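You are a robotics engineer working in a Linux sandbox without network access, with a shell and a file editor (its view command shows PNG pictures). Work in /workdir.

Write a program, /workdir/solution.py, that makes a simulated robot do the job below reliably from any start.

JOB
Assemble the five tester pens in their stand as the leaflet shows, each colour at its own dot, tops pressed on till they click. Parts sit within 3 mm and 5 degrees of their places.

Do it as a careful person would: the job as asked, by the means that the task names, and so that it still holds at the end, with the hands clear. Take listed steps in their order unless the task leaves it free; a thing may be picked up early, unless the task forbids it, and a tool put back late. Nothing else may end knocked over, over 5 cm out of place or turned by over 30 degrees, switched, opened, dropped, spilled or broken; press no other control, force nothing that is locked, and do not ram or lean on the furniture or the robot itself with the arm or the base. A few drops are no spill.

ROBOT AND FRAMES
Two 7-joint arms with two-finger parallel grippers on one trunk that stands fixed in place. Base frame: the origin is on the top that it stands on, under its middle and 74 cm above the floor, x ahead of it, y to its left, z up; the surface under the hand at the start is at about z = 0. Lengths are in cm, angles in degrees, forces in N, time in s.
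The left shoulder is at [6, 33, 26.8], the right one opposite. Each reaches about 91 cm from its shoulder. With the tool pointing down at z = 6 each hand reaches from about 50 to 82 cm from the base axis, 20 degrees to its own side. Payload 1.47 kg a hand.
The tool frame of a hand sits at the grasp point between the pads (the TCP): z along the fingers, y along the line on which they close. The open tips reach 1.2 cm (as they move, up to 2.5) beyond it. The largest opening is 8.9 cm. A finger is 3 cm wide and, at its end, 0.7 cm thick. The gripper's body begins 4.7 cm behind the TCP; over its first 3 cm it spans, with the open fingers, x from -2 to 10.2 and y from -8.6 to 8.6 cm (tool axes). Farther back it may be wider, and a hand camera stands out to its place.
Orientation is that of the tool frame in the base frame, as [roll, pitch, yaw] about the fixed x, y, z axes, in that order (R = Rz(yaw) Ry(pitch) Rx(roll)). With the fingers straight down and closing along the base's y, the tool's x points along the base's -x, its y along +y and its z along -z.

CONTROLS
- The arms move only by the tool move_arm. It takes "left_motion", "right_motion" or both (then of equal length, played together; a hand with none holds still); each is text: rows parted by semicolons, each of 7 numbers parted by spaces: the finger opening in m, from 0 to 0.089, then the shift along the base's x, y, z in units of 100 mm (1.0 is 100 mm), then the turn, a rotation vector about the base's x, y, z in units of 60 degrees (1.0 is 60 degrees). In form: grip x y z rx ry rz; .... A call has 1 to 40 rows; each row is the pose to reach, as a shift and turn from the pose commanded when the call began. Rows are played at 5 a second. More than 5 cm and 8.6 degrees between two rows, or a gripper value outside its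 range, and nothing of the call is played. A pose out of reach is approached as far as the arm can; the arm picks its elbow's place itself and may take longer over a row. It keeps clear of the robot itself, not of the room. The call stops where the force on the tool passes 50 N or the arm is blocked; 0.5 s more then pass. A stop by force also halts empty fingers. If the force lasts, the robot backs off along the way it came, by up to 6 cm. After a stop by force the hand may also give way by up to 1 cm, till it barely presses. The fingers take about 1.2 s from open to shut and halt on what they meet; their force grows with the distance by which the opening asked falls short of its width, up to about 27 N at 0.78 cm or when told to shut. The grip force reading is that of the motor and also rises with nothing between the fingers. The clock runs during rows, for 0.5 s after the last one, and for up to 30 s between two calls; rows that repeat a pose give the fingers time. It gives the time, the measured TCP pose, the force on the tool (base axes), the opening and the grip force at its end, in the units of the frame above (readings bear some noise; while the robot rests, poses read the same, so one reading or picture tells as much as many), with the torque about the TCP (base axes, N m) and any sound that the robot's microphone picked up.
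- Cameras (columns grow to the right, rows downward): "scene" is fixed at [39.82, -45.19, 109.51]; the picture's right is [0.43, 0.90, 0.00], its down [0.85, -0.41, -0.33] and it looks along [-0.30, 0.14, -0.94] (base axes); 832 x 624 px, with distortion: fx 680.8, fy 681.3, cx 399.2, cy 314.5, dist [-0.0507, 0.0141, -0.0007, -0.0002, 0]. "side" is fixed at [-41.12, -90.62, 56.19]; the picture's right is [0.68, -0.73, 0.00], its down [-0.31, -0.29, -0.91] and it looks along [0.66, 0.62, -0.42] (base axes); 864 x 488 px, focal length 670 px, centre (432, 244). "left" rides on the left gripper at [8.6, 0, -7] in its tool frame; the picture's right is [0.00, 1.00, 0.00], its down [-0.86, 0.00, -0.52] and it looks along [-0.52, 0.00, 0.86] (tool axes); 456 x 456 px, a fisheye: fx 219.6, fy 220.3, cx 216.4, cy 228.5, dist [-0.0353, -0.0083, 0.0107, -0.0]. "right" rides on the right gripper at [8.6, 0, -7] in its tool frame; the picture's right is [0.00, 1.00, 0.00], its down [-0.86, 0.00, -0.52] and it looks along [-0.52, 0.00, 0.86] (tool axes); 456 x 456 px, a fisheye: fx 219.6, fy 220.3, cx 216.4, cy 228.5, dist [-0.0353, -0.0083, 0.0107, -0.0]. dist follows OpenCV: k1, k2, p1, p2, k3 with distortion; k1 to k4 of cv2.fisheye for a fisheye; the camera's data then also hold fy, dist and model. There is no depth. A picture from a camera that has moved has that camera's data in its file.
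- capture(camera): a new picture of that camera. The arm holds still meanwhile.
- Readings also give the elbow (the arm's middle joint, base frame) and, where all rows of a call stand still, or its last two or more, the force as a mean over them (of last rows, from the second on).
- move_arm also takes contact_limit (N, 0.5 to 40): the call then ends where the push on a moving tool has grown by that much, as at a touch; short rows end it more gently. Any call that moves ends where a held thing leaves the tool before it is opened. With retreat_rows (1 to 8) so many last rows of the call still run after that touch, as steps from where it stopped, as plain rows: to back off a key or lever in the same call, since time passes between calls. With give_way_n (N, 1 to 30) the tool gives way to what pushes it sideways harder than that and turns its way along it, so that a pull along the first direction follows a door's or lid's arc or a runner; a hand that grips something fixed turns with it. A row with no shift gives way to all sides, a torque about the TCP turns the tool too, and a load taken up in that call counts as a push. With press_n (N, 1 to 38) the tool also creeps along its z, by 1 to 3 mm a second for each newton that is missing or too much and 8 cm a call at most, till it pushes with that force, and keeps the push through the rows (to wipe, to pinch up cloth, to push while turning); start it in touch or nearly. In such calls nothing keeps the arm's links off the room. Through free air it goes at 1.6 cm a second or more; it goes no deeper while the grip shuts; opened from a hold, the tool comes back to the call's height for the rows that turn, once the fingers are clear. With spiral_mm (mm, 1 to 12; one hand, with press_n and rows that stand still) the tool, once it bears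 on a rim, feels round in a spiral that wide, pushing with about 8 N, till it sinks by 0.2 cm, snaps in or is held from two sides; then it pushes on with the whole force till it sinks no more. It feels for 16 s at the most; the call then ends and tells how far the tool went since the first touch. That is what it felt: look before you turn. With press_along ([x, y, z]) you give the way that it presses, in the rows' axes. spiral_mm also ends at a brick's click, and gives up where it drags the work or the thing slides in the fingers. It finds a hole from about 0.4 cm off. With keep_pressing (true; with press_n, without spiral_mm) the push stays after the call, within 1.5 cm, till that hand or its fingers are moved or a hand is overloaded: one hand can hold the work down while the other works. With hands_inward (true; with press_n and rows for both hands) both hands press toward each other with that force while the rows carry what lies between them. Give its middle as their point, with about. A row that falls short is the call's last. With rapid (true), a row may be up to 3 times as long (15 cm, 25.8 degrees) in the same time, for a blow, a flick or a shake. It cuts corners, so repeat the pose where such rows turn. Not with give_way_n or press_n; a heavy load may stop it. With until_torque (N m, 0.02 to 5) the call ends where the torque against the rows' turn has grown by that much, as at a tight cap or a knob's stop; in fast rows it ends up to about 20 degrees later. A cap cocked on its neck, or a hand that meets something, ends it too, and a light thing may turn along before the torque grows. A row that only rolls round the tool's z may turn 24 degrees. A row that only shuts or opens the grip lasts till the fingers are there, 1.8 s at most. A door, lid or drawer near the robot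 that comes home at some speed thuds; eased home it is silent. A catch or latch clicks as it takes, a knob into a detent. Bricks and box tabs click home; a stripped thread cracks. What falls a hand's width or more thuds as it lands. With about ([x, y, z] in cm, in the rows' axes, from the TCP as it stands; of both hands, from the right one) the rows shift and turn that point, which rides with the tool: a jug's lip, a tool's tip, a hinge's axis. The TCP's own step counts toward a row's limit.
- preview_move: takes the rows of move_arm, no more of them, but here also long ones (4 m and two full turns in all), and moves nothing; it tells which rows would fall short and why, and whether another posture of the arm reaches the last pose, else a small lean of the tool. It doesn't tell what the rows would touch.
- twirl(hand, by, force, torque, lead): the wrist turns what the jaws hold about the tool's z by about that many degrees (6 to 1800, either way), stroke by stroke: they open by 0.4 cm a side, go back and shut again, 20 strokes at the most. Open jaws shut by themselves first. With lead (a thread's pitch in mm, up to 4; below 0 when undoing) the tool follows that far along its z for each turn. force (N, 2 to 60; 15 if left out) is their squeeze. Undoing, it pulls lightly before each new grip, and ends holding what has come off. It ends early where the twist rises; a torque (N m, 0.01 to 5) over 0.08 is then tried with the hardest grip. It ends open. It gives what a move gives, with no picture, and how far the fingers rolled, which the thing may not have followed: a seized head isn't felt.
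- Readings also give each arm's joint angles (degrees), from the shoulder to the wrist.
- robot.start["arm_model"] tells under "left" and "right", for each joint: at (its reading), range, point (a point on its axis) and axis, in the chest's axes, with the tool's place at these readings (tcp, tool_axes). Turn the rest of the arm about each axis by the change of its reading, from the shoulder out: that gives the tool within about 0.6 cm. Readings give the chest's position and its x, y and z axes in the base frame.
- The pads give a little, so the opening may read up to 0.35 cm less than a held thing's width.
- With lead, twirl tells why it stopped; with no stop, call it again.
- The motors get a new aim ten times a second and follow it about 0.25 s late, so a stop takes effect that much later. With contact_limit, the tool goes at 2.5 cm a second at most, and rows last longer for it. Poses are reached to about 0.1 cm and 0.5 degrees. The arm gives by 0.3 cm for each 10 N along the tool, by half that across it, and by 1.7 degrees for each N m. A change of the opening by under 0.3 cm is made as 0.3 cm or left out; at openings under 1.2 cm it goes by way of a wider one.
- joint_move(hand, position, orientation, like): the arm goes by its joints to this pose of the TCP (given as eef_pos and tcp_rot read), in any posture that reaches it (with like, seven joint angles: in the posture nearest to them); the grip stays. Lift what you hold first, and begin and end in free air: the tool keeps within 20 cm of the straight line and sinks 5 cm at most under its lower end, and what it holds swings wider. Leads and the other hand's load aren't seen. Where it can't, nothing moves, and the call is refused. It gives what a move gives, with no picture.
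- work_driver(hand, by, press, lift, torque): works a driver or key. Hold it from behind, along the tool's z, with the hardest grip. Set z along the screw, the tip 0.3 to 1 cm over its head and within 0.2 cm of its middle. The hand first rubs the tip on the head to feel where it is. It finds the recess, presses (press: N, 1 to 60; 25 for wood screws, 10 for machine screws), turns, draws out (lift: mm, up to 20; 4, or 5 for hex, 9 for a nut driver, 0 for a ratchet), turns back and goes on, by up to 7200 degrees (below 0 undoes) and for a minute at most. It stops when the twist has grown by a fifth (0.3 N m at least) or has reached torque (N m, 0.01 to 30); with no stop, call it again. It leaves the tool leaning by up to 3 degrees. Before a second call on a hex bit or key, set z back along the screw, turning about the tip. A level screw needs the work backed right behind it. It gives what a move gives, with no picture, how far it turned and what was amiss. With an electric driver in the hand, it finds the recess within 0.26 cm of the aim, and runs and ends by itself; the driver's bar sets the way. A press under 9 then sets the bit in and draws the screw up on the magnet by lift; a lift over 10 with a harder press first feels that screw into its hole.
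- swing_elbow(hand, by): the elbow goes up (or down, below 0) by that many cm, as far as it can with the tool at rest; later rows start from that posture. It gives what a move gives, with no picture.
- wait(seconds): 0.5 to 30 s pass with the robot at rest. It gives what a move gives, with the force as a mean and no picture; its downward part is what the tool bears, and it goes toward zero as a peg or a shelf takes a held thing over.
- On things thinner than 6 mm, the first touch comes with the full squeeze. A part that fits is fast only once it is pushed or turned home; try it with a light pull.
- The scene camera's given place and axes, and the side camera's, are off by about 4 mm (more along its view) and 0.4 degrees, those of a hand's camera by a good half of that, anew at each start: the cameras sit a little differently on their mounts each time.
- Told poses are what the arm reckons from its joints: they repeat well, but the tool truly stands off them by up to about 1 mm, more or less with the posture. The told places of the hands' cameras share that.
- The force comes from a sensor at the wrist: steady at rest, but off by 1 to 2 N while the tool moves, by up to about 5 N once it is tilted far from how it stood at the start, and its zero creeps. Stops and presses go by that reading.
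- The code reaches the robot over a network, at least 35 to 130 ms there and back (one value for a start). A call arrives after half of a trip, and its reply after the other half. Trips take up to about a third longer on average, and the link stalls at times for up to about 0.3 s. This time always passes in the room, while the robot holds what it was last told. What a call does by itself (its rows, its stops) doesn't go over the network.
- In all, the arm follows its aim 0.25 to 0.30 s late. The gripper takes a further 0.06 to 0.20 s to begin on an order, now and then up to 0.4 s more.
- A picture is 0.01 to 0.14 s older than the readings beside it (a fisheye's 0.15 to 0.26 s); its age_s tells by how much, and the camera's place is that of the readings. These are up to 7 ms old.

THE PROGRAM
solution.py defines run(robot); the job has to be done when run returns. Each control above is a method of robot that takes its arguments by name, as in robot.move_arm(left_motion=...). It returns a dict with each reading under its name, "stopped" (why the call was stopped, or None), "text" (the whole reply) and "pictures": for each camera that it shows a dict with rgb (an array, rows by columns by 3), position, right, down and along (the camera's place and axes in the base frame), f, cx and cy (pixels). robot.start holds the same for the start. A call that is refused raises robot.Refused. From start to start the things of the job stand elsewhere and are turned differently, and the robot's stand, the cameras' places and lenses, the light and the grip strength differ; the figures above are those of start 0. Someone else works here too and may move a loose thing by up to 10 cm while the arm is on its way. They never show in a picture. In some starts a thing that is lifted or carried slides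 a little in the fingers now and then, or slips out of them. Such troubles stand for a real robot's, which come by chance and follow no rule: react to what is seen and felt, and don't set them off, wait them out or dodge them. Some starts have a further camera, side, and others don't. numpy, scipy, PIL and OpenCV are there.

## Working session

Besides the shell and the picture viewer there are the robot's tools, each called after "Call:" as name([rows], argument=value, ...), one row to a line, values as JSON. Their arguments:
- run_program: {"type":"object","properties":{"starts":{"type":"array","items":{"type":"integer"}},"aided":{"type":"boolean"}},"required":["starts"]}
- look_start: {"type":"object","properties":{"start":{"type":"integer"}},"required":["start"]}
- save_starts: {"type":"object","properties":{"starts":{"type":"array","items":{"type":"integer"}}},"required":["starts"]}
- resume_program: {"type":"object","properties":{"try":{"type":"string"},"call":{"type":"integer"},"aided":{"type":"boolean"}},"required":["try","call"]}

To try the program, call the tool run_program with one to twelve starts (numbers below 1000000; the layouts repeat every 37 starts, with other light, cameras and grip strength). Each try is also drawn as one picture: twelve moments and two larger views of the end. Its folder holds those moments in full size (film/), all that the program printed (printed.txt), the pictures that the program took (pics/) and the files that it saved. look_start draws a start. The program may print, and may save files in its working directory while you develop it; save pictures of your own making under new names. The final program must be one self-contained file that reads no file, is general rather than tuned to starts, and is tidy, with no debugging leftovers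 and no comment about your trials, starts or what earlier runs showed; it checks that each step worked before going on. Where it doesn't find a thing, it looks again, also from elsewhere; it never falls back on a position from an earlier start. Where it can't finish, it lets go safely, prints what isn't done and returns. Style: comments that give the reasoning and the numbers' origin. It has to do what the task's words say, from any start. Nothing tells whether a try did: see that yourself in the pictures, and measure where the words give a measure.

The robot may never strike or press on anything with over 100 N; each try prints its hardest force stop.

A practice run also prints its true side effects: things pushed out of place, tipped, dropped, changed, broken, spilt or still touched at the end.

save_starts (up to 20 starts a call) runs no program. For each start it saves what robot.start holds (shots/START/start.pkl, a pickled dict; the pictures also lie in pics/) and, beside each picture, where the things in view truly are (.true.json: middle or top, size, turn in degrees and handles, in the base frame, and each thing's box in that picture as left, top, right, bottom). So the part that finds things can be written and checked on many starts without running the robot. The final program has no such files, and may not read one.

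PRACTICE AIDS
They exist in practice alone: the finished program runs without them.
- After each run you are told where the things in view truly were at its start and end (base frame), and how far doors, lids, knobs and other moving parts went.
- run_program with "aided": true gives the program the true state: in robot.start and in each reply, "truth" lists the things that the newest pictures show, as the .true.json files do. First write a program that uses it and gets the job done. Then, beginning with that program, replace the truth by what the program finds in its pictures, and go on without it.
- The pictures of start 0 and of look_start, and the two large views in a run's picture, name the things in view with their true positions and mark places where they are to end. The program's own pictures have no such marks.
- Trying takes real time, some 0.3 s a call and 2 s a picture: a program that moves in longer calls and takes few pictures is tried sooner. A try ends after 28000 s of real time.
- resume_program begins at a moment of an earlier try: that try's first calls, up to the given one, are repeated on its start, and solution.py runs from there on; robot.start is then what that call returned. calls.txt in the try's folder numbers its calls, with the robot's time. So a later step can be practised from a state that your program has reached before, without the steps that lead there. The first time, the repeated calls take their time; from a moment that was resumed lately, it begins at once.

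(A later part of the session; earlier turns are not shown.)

Call:
run_program(starts=[148,150,153,155,160,162], aided=true)

```text
start 148: the program ran to its end; ended at 720 s after 416 calls; force stops 0; side effects: none; picture: runs/050_start148/film.png
truly, at the start (base frame, cm): black pen barrel middle [21.9, 7.4, 2.7], turned -90.0 degrees; bare black refill middle [25.5, -36.3, 6.6], turned -90.0 degrees; blue pen barrel middle [21.9, 20.0, 2.7], turned -90.0 degrees; bare blue refill middle [25.5, -48.8, 6.6], turned -90.0 degrees; red pen barrel middle [21.9, 11.6, 2.7], turned -90.0 degrees; bare red refill middle [25.5, -40.4, 6.6], turned -90.0 degrees; green pen barrel middle [21.9, 3.2, 2.7], turned -90.0 degrees; bare green refill middle [25.5, -32.1, 6.6], turned -90.0 degrees; orange pen barrel middle [21.9, 15.8, 2.7], turned -90.0 degrees; bare orange refill middle [25.5, -44.6, 6.6], turned -90.0 degrees; black pen top middle [22.9, -38.9, 1.5], turned 17.0 degrees; blue pen top middle [23.0, -47.9, 1.5], turned -16.0 degrees; red pen top middle [26.1, -54.4, 0.8], turned -112.0 degrees; green pen top middle [18.4, -26.7, 1.5], turned 93.0 degrees; orange pen top middle [21.0, -28.6, 1.5], turned 160.0 degrees; sign post middle [9.8, -86.7, 7.0], turned -90.0 degrees
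truly, at the end (base frame, cm): black pen barrel middle [21.9, 7.4, 2.7], turned -90.0 degrees; bare black refill middle [25.4, -36.3, 6.5], turned -89.0 degrees; blue pen barrel middle [21.6, -10.2, 7.4], turned 113.0 degrees; bare blue refill middle [21.6, -10.2, 6.9], turned -11.0 degrees; red pen barrel middle [20.1, 2.6, 3.3], turned 174.0 degrees; bare red refill middle [25.5, -40.4, 6.6], turned -90.0 degrees; green pen barrel middle [21.6, -18.6, 7.4], turned 111.0 degrees; bare green refill middle [21.7, -18.6, 6.9], turned -47.0 degrees; orange pen barrel middle [21.6, -22.9, 7.4], turned 122.0 degrees; bare orange refill middle [21.6, -22.8, 6.9], turned -141.0 degrees; black pen top middle [22.9, -38.9, 1.5], turned 17.0 degrees; blue pen top middle [23.0, -47.9, 1.5], turned -16.0 degrees; red pen top middle [26.1, -54.5, 0.8], turned -75.0 degrees; green pen top middle [18.4, -26.7, 1.5], turned 93.0 degrees; orange pen top middle [21.0, -28.6, 1.5], turned 160.0 degrees
  1. ] {} [ 0.19  0.03 -0.02] tilt 90
  #191 GLANCE black barrel [-0.24  0.07  0.  ] [ 0.43 -0.04 -0.02] tilt 90
Setback: the fingers met something on their way down
  #193 move r [22.18, 7.5, 6.66] F [0.8, -0.7, 0.4] w 2.2 ['stopped in row 3 (right hand):
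#197 take black barrel r [25.   7.4 -1. ] {} [ 0.21  0.03 -0.02] tilt 90
Setback: the fingers met something on their way down
  #205 move r [22.89, 7.39, 6.4] F [0.6, -0.9, 0.8] w 2.2 ['stopped in row 4 (right hand):
#209 take black barrel r [25.   7.4 -1. ] {} [ 0.23  0.04 -0.02] tilt 90
Setback: the fingers met something on their way down
  #215 move r [22.91, 7.42, 6.41] F [0.4, -1.1, 1.0] w 2.2 ['stopped in row 4 (right hand)
#219 take black barrel r [25.   7.4 -1. ] {} [ 0.24  0.02 -0.02] tilt 90
Setback: the fingers met something on their way down
  #224 move r [22.88, 7.37, 6.42] F [0.5, -1.3, 1.3] w 2.2 ['stopped in row 4 (right hand)
  #228 WRONG barrel red [0.14 0.24 1.78] tilt 84
  #230 WRONG barrel red [0.13 0.24 1.78] tilt 84
  #232 WRONG barrel red [0.13 0.24 1.78] tilt 84
#306 DROP orange refill [ 28.98 -35.88  18.58]
  #307 move r [29.36, -36.75, 24.7] F [0.3, -0.6, -0.4] w 1.41 ['heard: thud']
Setback: dropped
  #308 move r [29.37, -36.75, 24.7] F [0.3, -0.6, -0.5] w 0.0 []
Setback: the orange refill slipped from the fingers
  #308 search refill orange
  found refill orange [ 34.63 -35.39   0.77] [-0.99  0.11  0.12] ([34.2, -35.2, 0.8], 83)
  #318 WRONG refill orange [-0.35  0.14  0.03] tilt 83
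#351 take refill orange r [10.  -0.1] c2.4/5 op 2.1 [-0.35  0.14  0.03] tilt 83
#351 take orange refill r [10.  -0.1] {'loosely': True} [-0.35  0.14  0.03] tilt 83
  #357 GLANCE orange refill [-0.01  0.03  0.  ] [-0.34  0.11  0.03] tilt 83
Setback: the fingers closed to 0.0 cm on the orange refill
  #361 move r [34.38, -35.4, 3.59] F [0.5, -0.4, -0.5] w 2.07 []
  #365 WRONG refill orange [-0.34  0.23  0.03] tilt 83
#365 take refill orange r [11.  -0.1] c1.9/4 op 1.3 [-0.34  0.23  0.03] tilt 83
#365 take orange refill r [11.  -0.1] {'loosely': True} [-0.34  0.23  0.03] tilt 83
  #369 GLANCE orange refill [-0.    0.06 -0.  ] [-0.34  0.18  0.03] tilt 83
#389 take refill orange r [30.  10.2  1. ] c0.3/4 op 1.6 [-0.15 -0.17  0.  ] tilt 90
#389 take orange refill r [30.  10.2  1. ] {} [-0.15 -0.17  0.  ] tilt 90
END missing [('barrel', 'black'), ('barrel', 'red'), ('refill', 'black'), ('refill', 'red'), ('top', 'black'), ('top', 'blue'), ('top', 'red'), ('top', 'green'), ('top', 'orange')] n 416 cpu 59

start 150: the program ran to its end; ended at 933 s after 551 calls; force stops 0; side effects: none; picture: runs/050_start150/film.png
truly, at the start (base frame, cm): black pen barrel middle [21.9, 27.4, 2.7], turned -90.0 degrees; bare black refill middle [25.5, -16.3, 6.6], turned -90.0 degrees; blue pen barrel middle [21.9, 40.0, 2.7], turned -90.0 degrees; bare blue refill middle [25.5, -28.8, 6.6], turned -90.0 degrees; red pen barrel middle [21.9, 31.6, 2.7], turned -90.0 degrees; bare red refill middle [25.5, -20.4, 6.6], turned -90.0 degrees; green pen barrel middle [21.9, 23.2, 2.7], turned -90.0 degrees; bare green refill middle [25.5, -12.1, 6.6], turned -90.0 degrees; orange pen barrel middle [21.9, 35.8, 2.7], turned -90.0 degrees; bare orange refill middle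 [25.5, -24.6, 6.6], turned -90.0 degrees; black pen top middle [14.5, -22.5, 1.5], turned -143.0 degrees; blue pen top middle [22.4, -24.1, 1.5], turned -42.0 degrees; red pen top middle [20.2, -30.8, 1.5], turned -5.0 degrees; green pen top middle [17.6, -12.1, 3.5], turned -90.0 degrees; orange pen top middle [17.6, -16.3, 3.5], turned -90.0 degrees; tester pen leaflet middle [44.4, 4.3, 13.3], turned -94.0 degrees
truly, at the end (base frame, cm): black pen barrel middle [21.5, 13.8, 7.4], turned 112.0 degrees; bare black refill middle [21.5, 13.8, 6.9], turned -74.0 degrees; blue pen barrel middle [21.6, 9.6, 7.4], turned 112.0 degrees; bare blue refill middle [21.6, 9.6, 6.9], turned -107.0 degrees; red pen barrel middle [21.7, 5.6, 7.4], turned 113.0 degrees; bare red refill middle [21.7, 5.6, 6.9], turned -100.0 degrees; green pen barrel middle [21.5, 1.2, 7.4], turned 113.0 degrees; bare green refill middle [21.6, 1.2, 6.9], turned -96.0 degrees; orange pen barrel middle [21.5, -2.9, 7.4], turned 113.0 degrees; bare orange refill middle [21.6, -2.9, 6.9], turned -67.0 degrees; black pen top middle [14.5, -22.5, 1.5], turned -143.0 degrees; blue pen top middle [22.4, -24.1, 1.5], turned -42.0 degrees; red pen top middle [20.2, -30.8, 1.5], turned -5.0 degrees; green pen top middle [17.6, -12.1, 3.5], turned -90.0 degrees; orange pen top middle [17.6, -16.3, 3.5], turned -90.0 degrees
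#71 DROP orange barrel [28.27 10.2  12.9 ]
Setback: dropped
  #73 move l [28.9, 11.57, 14.33] F [-0.1, -0.9, 1.1] w 0.4 []
Setback: the orange barrel slipped from the fingers
  #74 search barrel orange
  found barrel orange [28.24  5.21  1.59] [ 0.36 -0.93  0.  ] ([28.3, 5.2, 1.5], 90)
#159 take orange barrel l [10.   0.1] {'loosely': True} [ 0.04 -0.03 -0.09] tilt 90
#189 take orange barrel l [40.  7. -1.] {} [ 0.09 -0.05 -0.09] tilt 90
#352 DROP red refill [21.59  5.5  23.53]
Setback: dropped
  #354 move l [21.55, 5.42, 29.9] F [-0.1, -0.2, 0.0] w 0.0 []
Setback: the red refill slipped from the fingers
  #354 search refill red
  #420 other posture [-61. -40.  88. 149. -45. 118.  76.] [-25.  -0.  53. 144. -47. 145. 104.]
Setback: the red refill is not to be seen
  #492 join l [25.57, 41.33, 16.44] F [-0.6, -0.6, 0.1] w 0.0 []
END missing [('refill', 'red'), ('top', 'black'), ('top', 'blue'), ('top', 'red'), ('top', 'green'), ('top', 'orange')] n 551 cpu 85

start 153: the program ran to its end; ended at 859 s after 518 calls; force stops 0; side effects: none; picture: runs/050_start153/film.png
truly, at the start (base frame, cm): black pen barrel middle [26.9, 7.4, 2.7], turned -90.0 degrees; bare black refill middle [30.5, -36.4, 6.6], turned -90.0 degrees; blue pen barrel middle [26.9, 20.0, 2.7], turned -90.0 degrees; bare blue refill middle [30.5, -48.8, 6.6], turned -90.0 degrees; red pen barrel middle [26.9, 11.6, 2.7], turned -90.0 degrees; bare red refill middle [30.5, -40.4, 6.6], turned -90.0 degrees; green pen barrel middle [26.9, 3.2, 2.7], turned -90.0 degrees; bare green refill middle [30.5, -32.2, 6.6], turned -90.0 degrees; orange pen barrel middle [26.9, 15.8, 2.7], turned -90.0 degrees; bare orange refill middle [30.5, -44.7, 6.6], turned -90.0 degrees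; black pen top middle [26.2, -40.4, 1.5], turned 57.0 degrees; blue pen top middle [20.0, -45.5, 1.5], turned -14.0 degrees; red pen top middle [32.1, -51.7, 1.5], turned 92.0 degrees; green pen top middle [19.6, -30.2, 1.5], turned 26.0 degrees; orange pen top middle [19.8, -36.7, 1.5], turned 14.0 degrees; sign post middle [14.8, -86.7, 7.0], turned -90.0 degrees
truly, at the end (base frame, cm): black pen barrel middle [29.7, -5.8, 7.4], turned 165.0 degrees; bare black refill middle [29.7, -5.8, 6.9], turned -48.0 degrees; blue pen barrel middle [30.0, -10.0, 7.4], turned 118.0 degrees; bare blue refill middle [30.0, -10.1, 6.9], turned -35.0 degrees; red pen barrel middle [30.5, -14.2, 7.4], turned 120.0 degrees; bare red refill middle [30.5, -14.2, 6.9], turned -50.0 degrees; green pen barrel middle [30.7, -18.3, 7.4], turned -108.0 degrees; bare green refill middle [30.8, -18.3, 6.9], turned -66.0 degrees; orange pen barrel middle [31.2, -22.4, 7.4], turned 118.0 degrees; bare orange refill middle [31.4, -41.7, 1.2], turned 10.0 degrees; black pen top middle [33.4, -39.4, 1.5], turned 59.0 degrees; blue pen top middle [25.7, -45.5, 1.5], turned 172.0 degrees; red pen top middle [39.1, -50.8, 1.5], turned -83.0 degrees; green pen top middle [24.3, -30.7, 1.5], turned -149.0 degrees; orange pen top middle [24.9, -37.1, 1.5], turned -161.0 degrees
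  #71 HELD off orange barrel [-0.34  0.02 -0.16] tilt 0
  #95 HELD off green barrel [-0.33  0.06 -0.01] tilt 1
#113 DROP red barrel [29.26 10.93  9.88]
Setback: dropped
  #115 move l [29.49, 9.74, 11.92] F [-0.3, -0.1, -0.3] w 0.41 []
Setback: the red barrel slipped from the fingers
  #119 search barrel red
  found barrel red [33.88 11.51  1.93] [ 0.97  0.06 -0.24] ([34.0, 11.6, 1.9], 104)
#163 take red barrel l [6.  0.1] {'loosely': True} [ 0.06  0.05 -0.03] tilt 104
#180 take red barrel l [30.   7.3 -1. ] {} [0.08 0.13 0.  ] tilt 90
#301 DROP orange refill [ 27.41 -41.34  13.37]
Setback: dropped
  #303 move r [28.16, -41.88, 19.78] F [0.3, -0.6, 0.1] w 0.0 []
Setback: the orange refill slipped from the fingers
  #304 search refill orange
  found refill orange [ 25.09 -41.71   1.18] [ 0.1 -1.   0. ] ([25.1, -42.0, 1.2], 90)
#393 push r [  5.  24. -90. -40.] [4.6 0. ] f 15 c3.2 gone 4.4
  #412 other posture [  30.  -55.  -19.  127.   50.  -40. -117.] [  0. -49. -18. 134.  16. -27. -68.]
  #421 other posture [ 58. -53.   8. 125. 124.   4. -76.] [ 33. -46.  -2. 132. -65. -40. 112.]
  #436 WRONG refill orange [ 3.6  -0.27  0.02] tilt 90
  #436 review stand [ 27.95 -14.53   5.87] 3.1 board [ 28.96 -14.46   0.88] 3.2
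#462 push r [  5.  24. -90.  25.] [2.89 0.16] f 15 c5.3 gone 2.5
  #496 review stand [ 29.59 -14.2    5.87] 5.3 board [ 30.57 -14.09   0.88] 5.4
END missing [('refill', 'orange'), ('top', 'black'), ('top', 'blue'), ('top', 'red'), ('top', 'green'), ('top', 'orange')] n 518 cpu 84

start 155: the program ran to its end; ended at 909 s after 522 calls; force stops 0; side effects: none; picture: runs/050_start155/film.png
truly, at the start (base frame, cm): black pen barrel middle [21.9, 12.4, 2.7], turned -90.0 degrees; bare black refill middle [25.5, -31.4, 6.6], turned -90.0 degrees; blue pen barrel middle [21.9, 25.0, 2.7], turned -90.0 degrees; bare blue refill middle [25.5, -43.8, 6.6], turned -90.0 degrees; red pen barrel middle [21.9, 16.6, 2.7], turned -90.0 degrees; bare red refill middle [25.5, -35.4, 6.6], turned -90.0 degrees; green pen barrel middle [21.9, 8.2, 2.7], turned -90.0 degrees; bare green refill middle [25.5, -27.2, 6.6], turned -90.0 degrees; orange pen barrel middle [21.9, 20.8, 2.7], turned -90.0 degrees; bare orange refill middle [25.5, -39.7, 6.6], turned -90.0 degrees; black pen top middle [17.6, -35.5, 3.5], turned -90.0 degrees; blue pen top middle [22.8, -41.2, 1.5], turned -15.0 degrees; red pen top middle [22.2, -45.1, 1.5], turned -5.0 degrees; green pen top middle [17.6, -27.1, 3.5], turned -90.0 degrees; orange pen top middle [15.0, -32.1, 1.5], turned -4.0 degrees; sign post middle [9.8, -81.7, 7.0], turned -90.0 degrees
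truly, at the end (base frame, cm): black pen barrel middle [21.6, -1.1, 7.4], turned 158.0 degrees; bare black refill middle [21.6, -1.1, 6.9], turned 12.0 degrees; blue pen barrel middle [21.6, -5.3, 7.4], turned 158.0 degrees; bare blue refill middle [21.5, -5.4, 6.9], turned -48.0 degrees; red pen barrel middle [21.6, -9.5, 7.4], turned 158.0 degrees; bare red refill middle [21.6, -9.6, 6.9], turned 76.0 degrees; green pen barrel middle [21.6, -13.7, 7.4], turned 56.0 degrees; orange pen barrel middle [21.7, -17.9, 7.4], turned 118.0 degrees; bare orange refill middle [21.8, -17.9, 6.9], turned -73.0 degrees; black pen top middle [17.6, -35.5, 3.5], turned -90.0 degrees; blue pen top middle [22.8, -41.2, 1.5], turned -15.0 degrees; red pen top middle [22.2, -45.1, 1.5], turned -5.0 degrees; green pen top middle [17.6, -27.1, 3.5], turned -90.0 degrees; orange pen top middle [15.0, -32.1, 1.5], turned -4.0 degrees
#89 DROP green barrel [20.51 -7.78 14.59]
Setback: dropped
  #91 move l [21.68, -6.54, 16.09] F [0.4, -0.1, -0.2] w 0.4 []
Setback: the green barrel slipped from the fingers
  #92 search barrel green
  found barrel green [ 12.17 -11.47   1.4 ] [-0.86  0.49 -0.14] ([12.0, -11.3, 1.4], 98)
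#161 take green barrel l [11. 10.] {'loosely': True} [-0.06  0.1  -0.  ] tilt 98
#185 take green barrel r [35.   6.5  1. ] {} [-0.15  0.14 -0.04] tilt 90
#308 DROP orange refill [ 21.62 -18.11  23.62]
Setback: dropped
  #310 move r [22.85, -17.7, 29.58] F [-0.2, -0.1, 0.4] w 0.0 []
Setback: the orange refill slipped from the fingers
  #310 search refill orange
Setback: the orange refill is not to be seen
  #434 join r [24.27, 26.57, 16.96] F [0.2, -0.2, 0.4] w 0.0 []
END missing [('refill', 'orange'), ('top', 'black'), ('top', 'blue'), ('top', 'red'), ('top', 'green'), ('top', 'orange')] n 522 cpu 96

start 160: the program ran to its end; ended at 773 s after 457 calls; force stops 0; side effects: none; picture: runs/050_start160/film.png
truly, at the start (base frame, cm): black pen barrel middle [26.9, 12.4, 2.7], turned -90.0 degrees; bare black refill middle [30.5, -31.4, 6.6], turned -90.0 degrees; blue pen barrel middle [26.9, 25.0, 2.7], turned -90.0 degrees; bare blue refill middle [30.5, -43.8, 6.6], turned -90.0 degrees; red pen barrel middle [26.9, 16.6, 2.7], turned -90.0 degrees; bare red refill middle [30.5, -35.4, 6.6], turned -90.0 degrees; green pen barrel middle [26.9, 8.2, 2.7], turned -90.0 degrees; bare green refill middle [30.5, -27.2, 6.6], turned -90.0 degrees; orange pen barrel middle [26.9, 20.8, 2.7], turned -90.0 degrees; bare orange refill middle [30.5, -39.7, 6.6], turned -90.0 degrees; black pen top middle [25.6, -33.8, 1.5], turned -29.0 degrees; blue pen top middle [27.1, -41.7, 1.5], turned 133.0 degrees; red pen top middle [27.6, -44.1, 1.5], turned 146.0 degrees; green pen top middle [22.6, -27.1, 3.5], turned -90.0 degrees; orange pen top middle [19.4, -32.0, 1.5], turned -36.0 degrees; tester pen leaflet middle [50.7, -21.5, 13.3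], turned -90.0 degrees
truly, at the end (base frame, cm): black pen barrel middle [26.6, -1.1, 7.4], turned 101.0 degrees; bare black refill middle [26.6, -1.1, 6.9], turned -43.0 degrees; blue pen barrel middle [26.6, -5.3, 7.4], turned 141.0 degrees; bare blue refill middle [26.6, -5.3, 6.9], turned -120.0 degrees; red pen barrel middle [26.7, -9.5, 7.4], turned 110.0 degrees; bare red refill middle [26.7, -9.5, 6.9], turned -36.0 degrees; green pen barrel middle [26.6, -13.8, 7.4], turned 157.0 degrees; bare green refill middle [26.6, -13.7, 6.9], turned 168.0 degrees; orange pen barrel middle [26.6, -17.9, 7.4], turned 157.0 degrees; bare orange refill middle [26.6, -17.9, 6.9], turned -58.0 degrees; black pen top middle [25.6, -33.8, 1.5], turned -29.0 degrees; blue pen top middle [27.1, -41.7, 1.5], turned 133.0 degrees; red pen top middle [27.6, -44.1, 1.5], turned 146.0 degrees; green pen top middle [22.6, -27.1, 3.5], turned -90.0 degrees; orange pen top middle [19.4, -32.0, 1.5], turned -36.0 degrees
#94 DROP green barrel [29.26  8.88 10.35]
Setback: dropped
  #96 move l [29.28, 7.6, 12.43] F [0.0, 0.3, -0.1] w 0.33 []
Setback: the green barrel slipped from the fingers
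  #100 search barrel green
  found barrel green [33.5  10.44  2.08] [ 0.96 -0.06 -0.26] ([33.4, 10.5, 2.3], 108)
  #135 REFUSED left 
solution.py:151: RuntimeWarning: invalid value encountered in sqrt
  return np.sqrt(5.5 ** 2 - (opening / 2 - 0.9) ** 2) - 3.0
#187 take green barrel l [ 0.  -0.1] {'loosely': True} [-0.02  0.02  0.22] tilt 108
  #192 GLANCE green barrel [ 0.18 -0.01  0.  ] [-0.21  0.03  0.22] tilt 108
#204 take green barrel l [30.   7.3 -1. ] {} [ 0.03 -0.01 -0.05] tilt 90
#348 DROP green refill [ 22.54 -10.74  19.38]
  #349 move l [20.8, -10.73, 25.39] F [0.0, -0.2, -0.3] w 1.4 ['heard: thud']
Setback: dropped
  #350 move l [20.8, -10.73, 25.39] F [0.0, -0.1, -0.4] w 0.0 []
Setback: the green refill slipped from the fingers
  #350 search refill green
  found refill green [ 16.4  -12.15   0.95] [-0.94 -0.31 -0.12] ([16.4, -12.1, 1.0], 98)
#424 take refill green r [30.  10.2 -1. ] c0.3/9 op 1.6 [0.06 0.01 0.05] tilt 98
#424 take green refill r [30.  10.2 -1. ] {} [0.06 0.01 0.05] tilt 98
END missing [('top', 'black'), ('top', 'blue'), ('top', 'red'), ('top', 'green'), ('top', 'orange')] n 457 cpu 66

start 162: the program ran to its end; ended at 2599 s after 1775 calls; force stops 0; side effects: none; picture: runs/050_start162/film.png
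truly, at the start (base frame, cm): black pen barrel middle [31.9, 27.4, 2.7], turned -90.0 degrees; bare black refill middle [35.5, -16.3, 6.6], turned -90.0 degrees; blue pen barrel middle [31.9, 40.0, 2.7], turned -90.0 degrees; bare blue refill middle [35.5, -28.8, 6.6], turned -90.0 degrees; red pen barrel middle [31.9, 31.6, 2.7], turned -90.0 degrees; bare red refill middle [35.5, -20.4, 6.6], turned -90.0 degrees; green pen barrel middle [31.9, 23.2, 2.7], turned -90.0 degrees; bare green refill middle [35.5, -12.1, 6.6], turned -90.0 degrees; orange pen barrel middle [31.9, 35.8, 2.7], turned -90.0 degrees; bare orange refill middle [35.5, -24.6, 6.6], turned -90.0 degrees; black pen top middle [31.3, -21.6, 1.5], turned -33.0 degrees; blue pen top middle [25.1, -23.9, 1.5], turned -6.0 degrees; red pen top middle [24.6, -28.4, 1.5], turned -27.0 degrees; green pen top middle [27.6, -12.1, 3.5], turned -90.0 degrees; orange pen top middle [27.6, -16.3, 3.5], turned -90.0 degrees; tester pen leaflet middle [56.3, 2.8, 13.3], turned -86.0 degrees
truly, at the end (base frame, cm): black pen barrel middle [31.6, 13.9, 7.4], turned 128.0 degrees; bare black refill middle [31.6, 14.0, 6.9], turned -28.0 degrees; blue pen barrel middle [31.7, 9.7, 7.4], turned 119.0 degrees; bare blue refill middle [31.7, 9.7, 6.9], turned -15.0 degrees; red pen barrel middle [31.7, 5.6, 7.4], turned -103.0 degrees; bare red refill middle [35.5, -20.4, 6.6], turned -90.0 degrees; green pen barrel middle [31.5, 1.3, 7.4], turned -85.0 degrees; bare green refill middle [31.5, 1.4, 6.9], turned -82.0 degrees; orange pen barrel middle [31.6, -2.9, 7.4], turned -141.0 degrees; bare orange refill middle [28.7, -20.9, 2.8], turned -119.0 degrees; black pen top middle [31.3, -21.6, 1.5], turned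 -33.0 degrees; blue pen top middle [25.1, -23.9, 1.5], turned -6.0 degrees; red pen top middle [24.6, -28.4, 1.5], turned -27.0 degrees; green pen top middle [27.6, -12.1, 3.5], turned -90.0 degrees; orange pen top middle [27.6, -16.3, 3.5], turned -90.0 degrees
etback: the fingers closed to 0.4 cm on the red barrel
  #555 move l [27.75, -22.21, 6.06] F [0.4, 0.2, -0.3] w 2.2 []
  #559 WRONG barrel red [ 6.32 32.46  4.54] tilt 0
#559 take red barrel l [25.   7.4 -1. ] {} [ 6.32 32.46  4.54] tilt 0
  #562 GLANCE red barrel [-0.   -0.04  0.  ] [ 6.33 32.5   4.54] tilt 0
Setback: the fingers closed to 0.4 cm on the red barrel
  #566 move l [25.57, -26.46, 5.55] F [0.5, 0.2, -0.3] w 2.2 []
  #570 WRONG barrel red [ 6.35 32.5   4.54] tilt 0
#570 take red barrel l [25.   7.4  1. ] {} [ 6.35 32.5   4.54] tilt 0
  #574 GLANCE red barrel [0.23 0.54 0.  ] [ 6.12 31.95  4.54] tilt 0
Setback: the fingers closed to 0.4 cm on the red barrel
  #579 move l [25.78, -25.88, 5.49] F [0.1, 0.1, 0.2] w 2.23 []
#659 DROP orange refill [ 35.53 -23.01  18.08]
Setback: dropped
  #661 move l [35.58, -22.81, 24.46] F [0.0, 0.0, -0.2] w 0.0 []
Setback: the orange refill slipped from the fingers
  #661 search refill orange
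  found refill orange [ 29.62 -21.41   2.38] [ 0.8  -0.56 -0.22] ([28.7, -20.9, 2.8], 90)
  #735 LOST refill orange
  #735 search refill orange
  found refill orange [ 29.62 -21.43   2.38] [ 0.8  -0.56 -0.22] ([28.7, -20.9, 2.8], 90)
  #808 LOST refill orange
  #808 search refill orange
Setback: the orange refill is not to be seen
  #923 join l [30.24, 45.86, 18.65] F [-0.1, 0.3, -0.3] w 0.0 []
  #926 search refill orange
Setback: the orange refill is not to be seen
  #1043 join l [30.22, 45.85, 18.7] F [0.3, -0.3, 0.7] w 0.0 []
  #1046 search refill orange
Setback: the orange refill is not to be seen
  #1156 join l [30.24, 45.79, 18.7] F [0.4, 0.0, 0.8] w 0.0 []
  #1159 search refill orange
Setback: the orange refill is not to be seen
  #1277 join l [30.24, 45.8, 18.61] F [0.1, -0.2, 1.1] w 0.0 []
  #1280 search refill orange
Setback: the orange refill is not to be seen
  #1393 join l [30.21, 45.79, 18.69] F [0.6, -0.5, 1.1] w 0.0 []
  #1396 search refill orange
  found refill orange [ 29.63 -21.39   2.38] [ 0.79 -0.56 -0.22] ([28.7, -20.9, 2.8], 90)
  #1468 LOST refill orange
  #1468 search refill orange
Setback: the orange refill is not to be seen
  #1586 join l [30.24, 45.86, 18.64] F [0.2, -1.0, 0.8] w 0.0 []
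  #1589 search refill orange
Setback: the orange refill is not to be seen
  #1706 join l [30.17, 45.81, 18.65] F [0.8, -0.8, 0.8] w 0.0 []
END missing [('barrel', 'red'), ('refill', 'red'), ('refill', 'orange'), ('top', 'black'), ('top', 'blue'), ('top', 'red'), ('top', 'green'), ('top', 'orange')] n 1775 cpu 299
```

```bash
cd /workdir; ls; wc -l src/*.py; cat build.sh
```

```text
a.txt
aid.py
b.txt
build.sh
cal.pkl
data.py
dbg.py
dir.pkl
e1.py
e2.py
e3.py
e4.py
e5.py
ed.py
exp.py
exp_collect.py
fix.pkl
inj.py
job0.py
k0.py
kin0.py
lib0.py
o0.pkl
o0.txt
o1.pkl
o1.txt
off.py
pics
res.sh
runs
saved.py
shots
solution.py
src
src_026
src_039
src_044
src_047
st.py
start0
t1.py
t10.py
t11.py
t12.py
t13.py
t14.py
t15.py
t16.py
t17.py
t18.py
t19.py
t2.py
t20.py
t21.py
t22.py
t23.py
t24.py
t25.py
t26.py
t27.py
t28.py
t29.py
t3.py
t30.py
t31.py
t32.py
t33.py
t34.py
t35.py
t4.py
t40.py
t41.py
t42.py
t43.py
t44.py
t45.py
t46.py
t47.py
t48.py
t49.py
t5.py
t50.py
t51.py
t52.py
t53.py
t54.py
t55.py
t56.py
t57.py
t6.py
t7.py
t8.py
t9.py
truth.py
tw.py
v
     9 src/00_head.py
   102 src/10_geometry.py
   132 src/20_body.py
   218 src/30_motion.py
    49 src/40_parts.py
   102 src/45_kit.py
   178 src/50_holds.py
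   373 src/60_seeing.py
   260 src/70_bench.py
   247 src/80_handling.py
   245 src/85_job.py
     9 src/90_run.py
  1924 total
#!/bin/bash
# usage: build.sh [extra files...]
cd /workdir
python3 - "$@" <<'P'
import glob,sys
parts=[open(f).read().strip('\n') for f in sorted(glob.glob('src/*.py'))+sys.argv[1:]]
open('solution.py','w').write('\n\n\n'.join(parts)+'\n')
P
```

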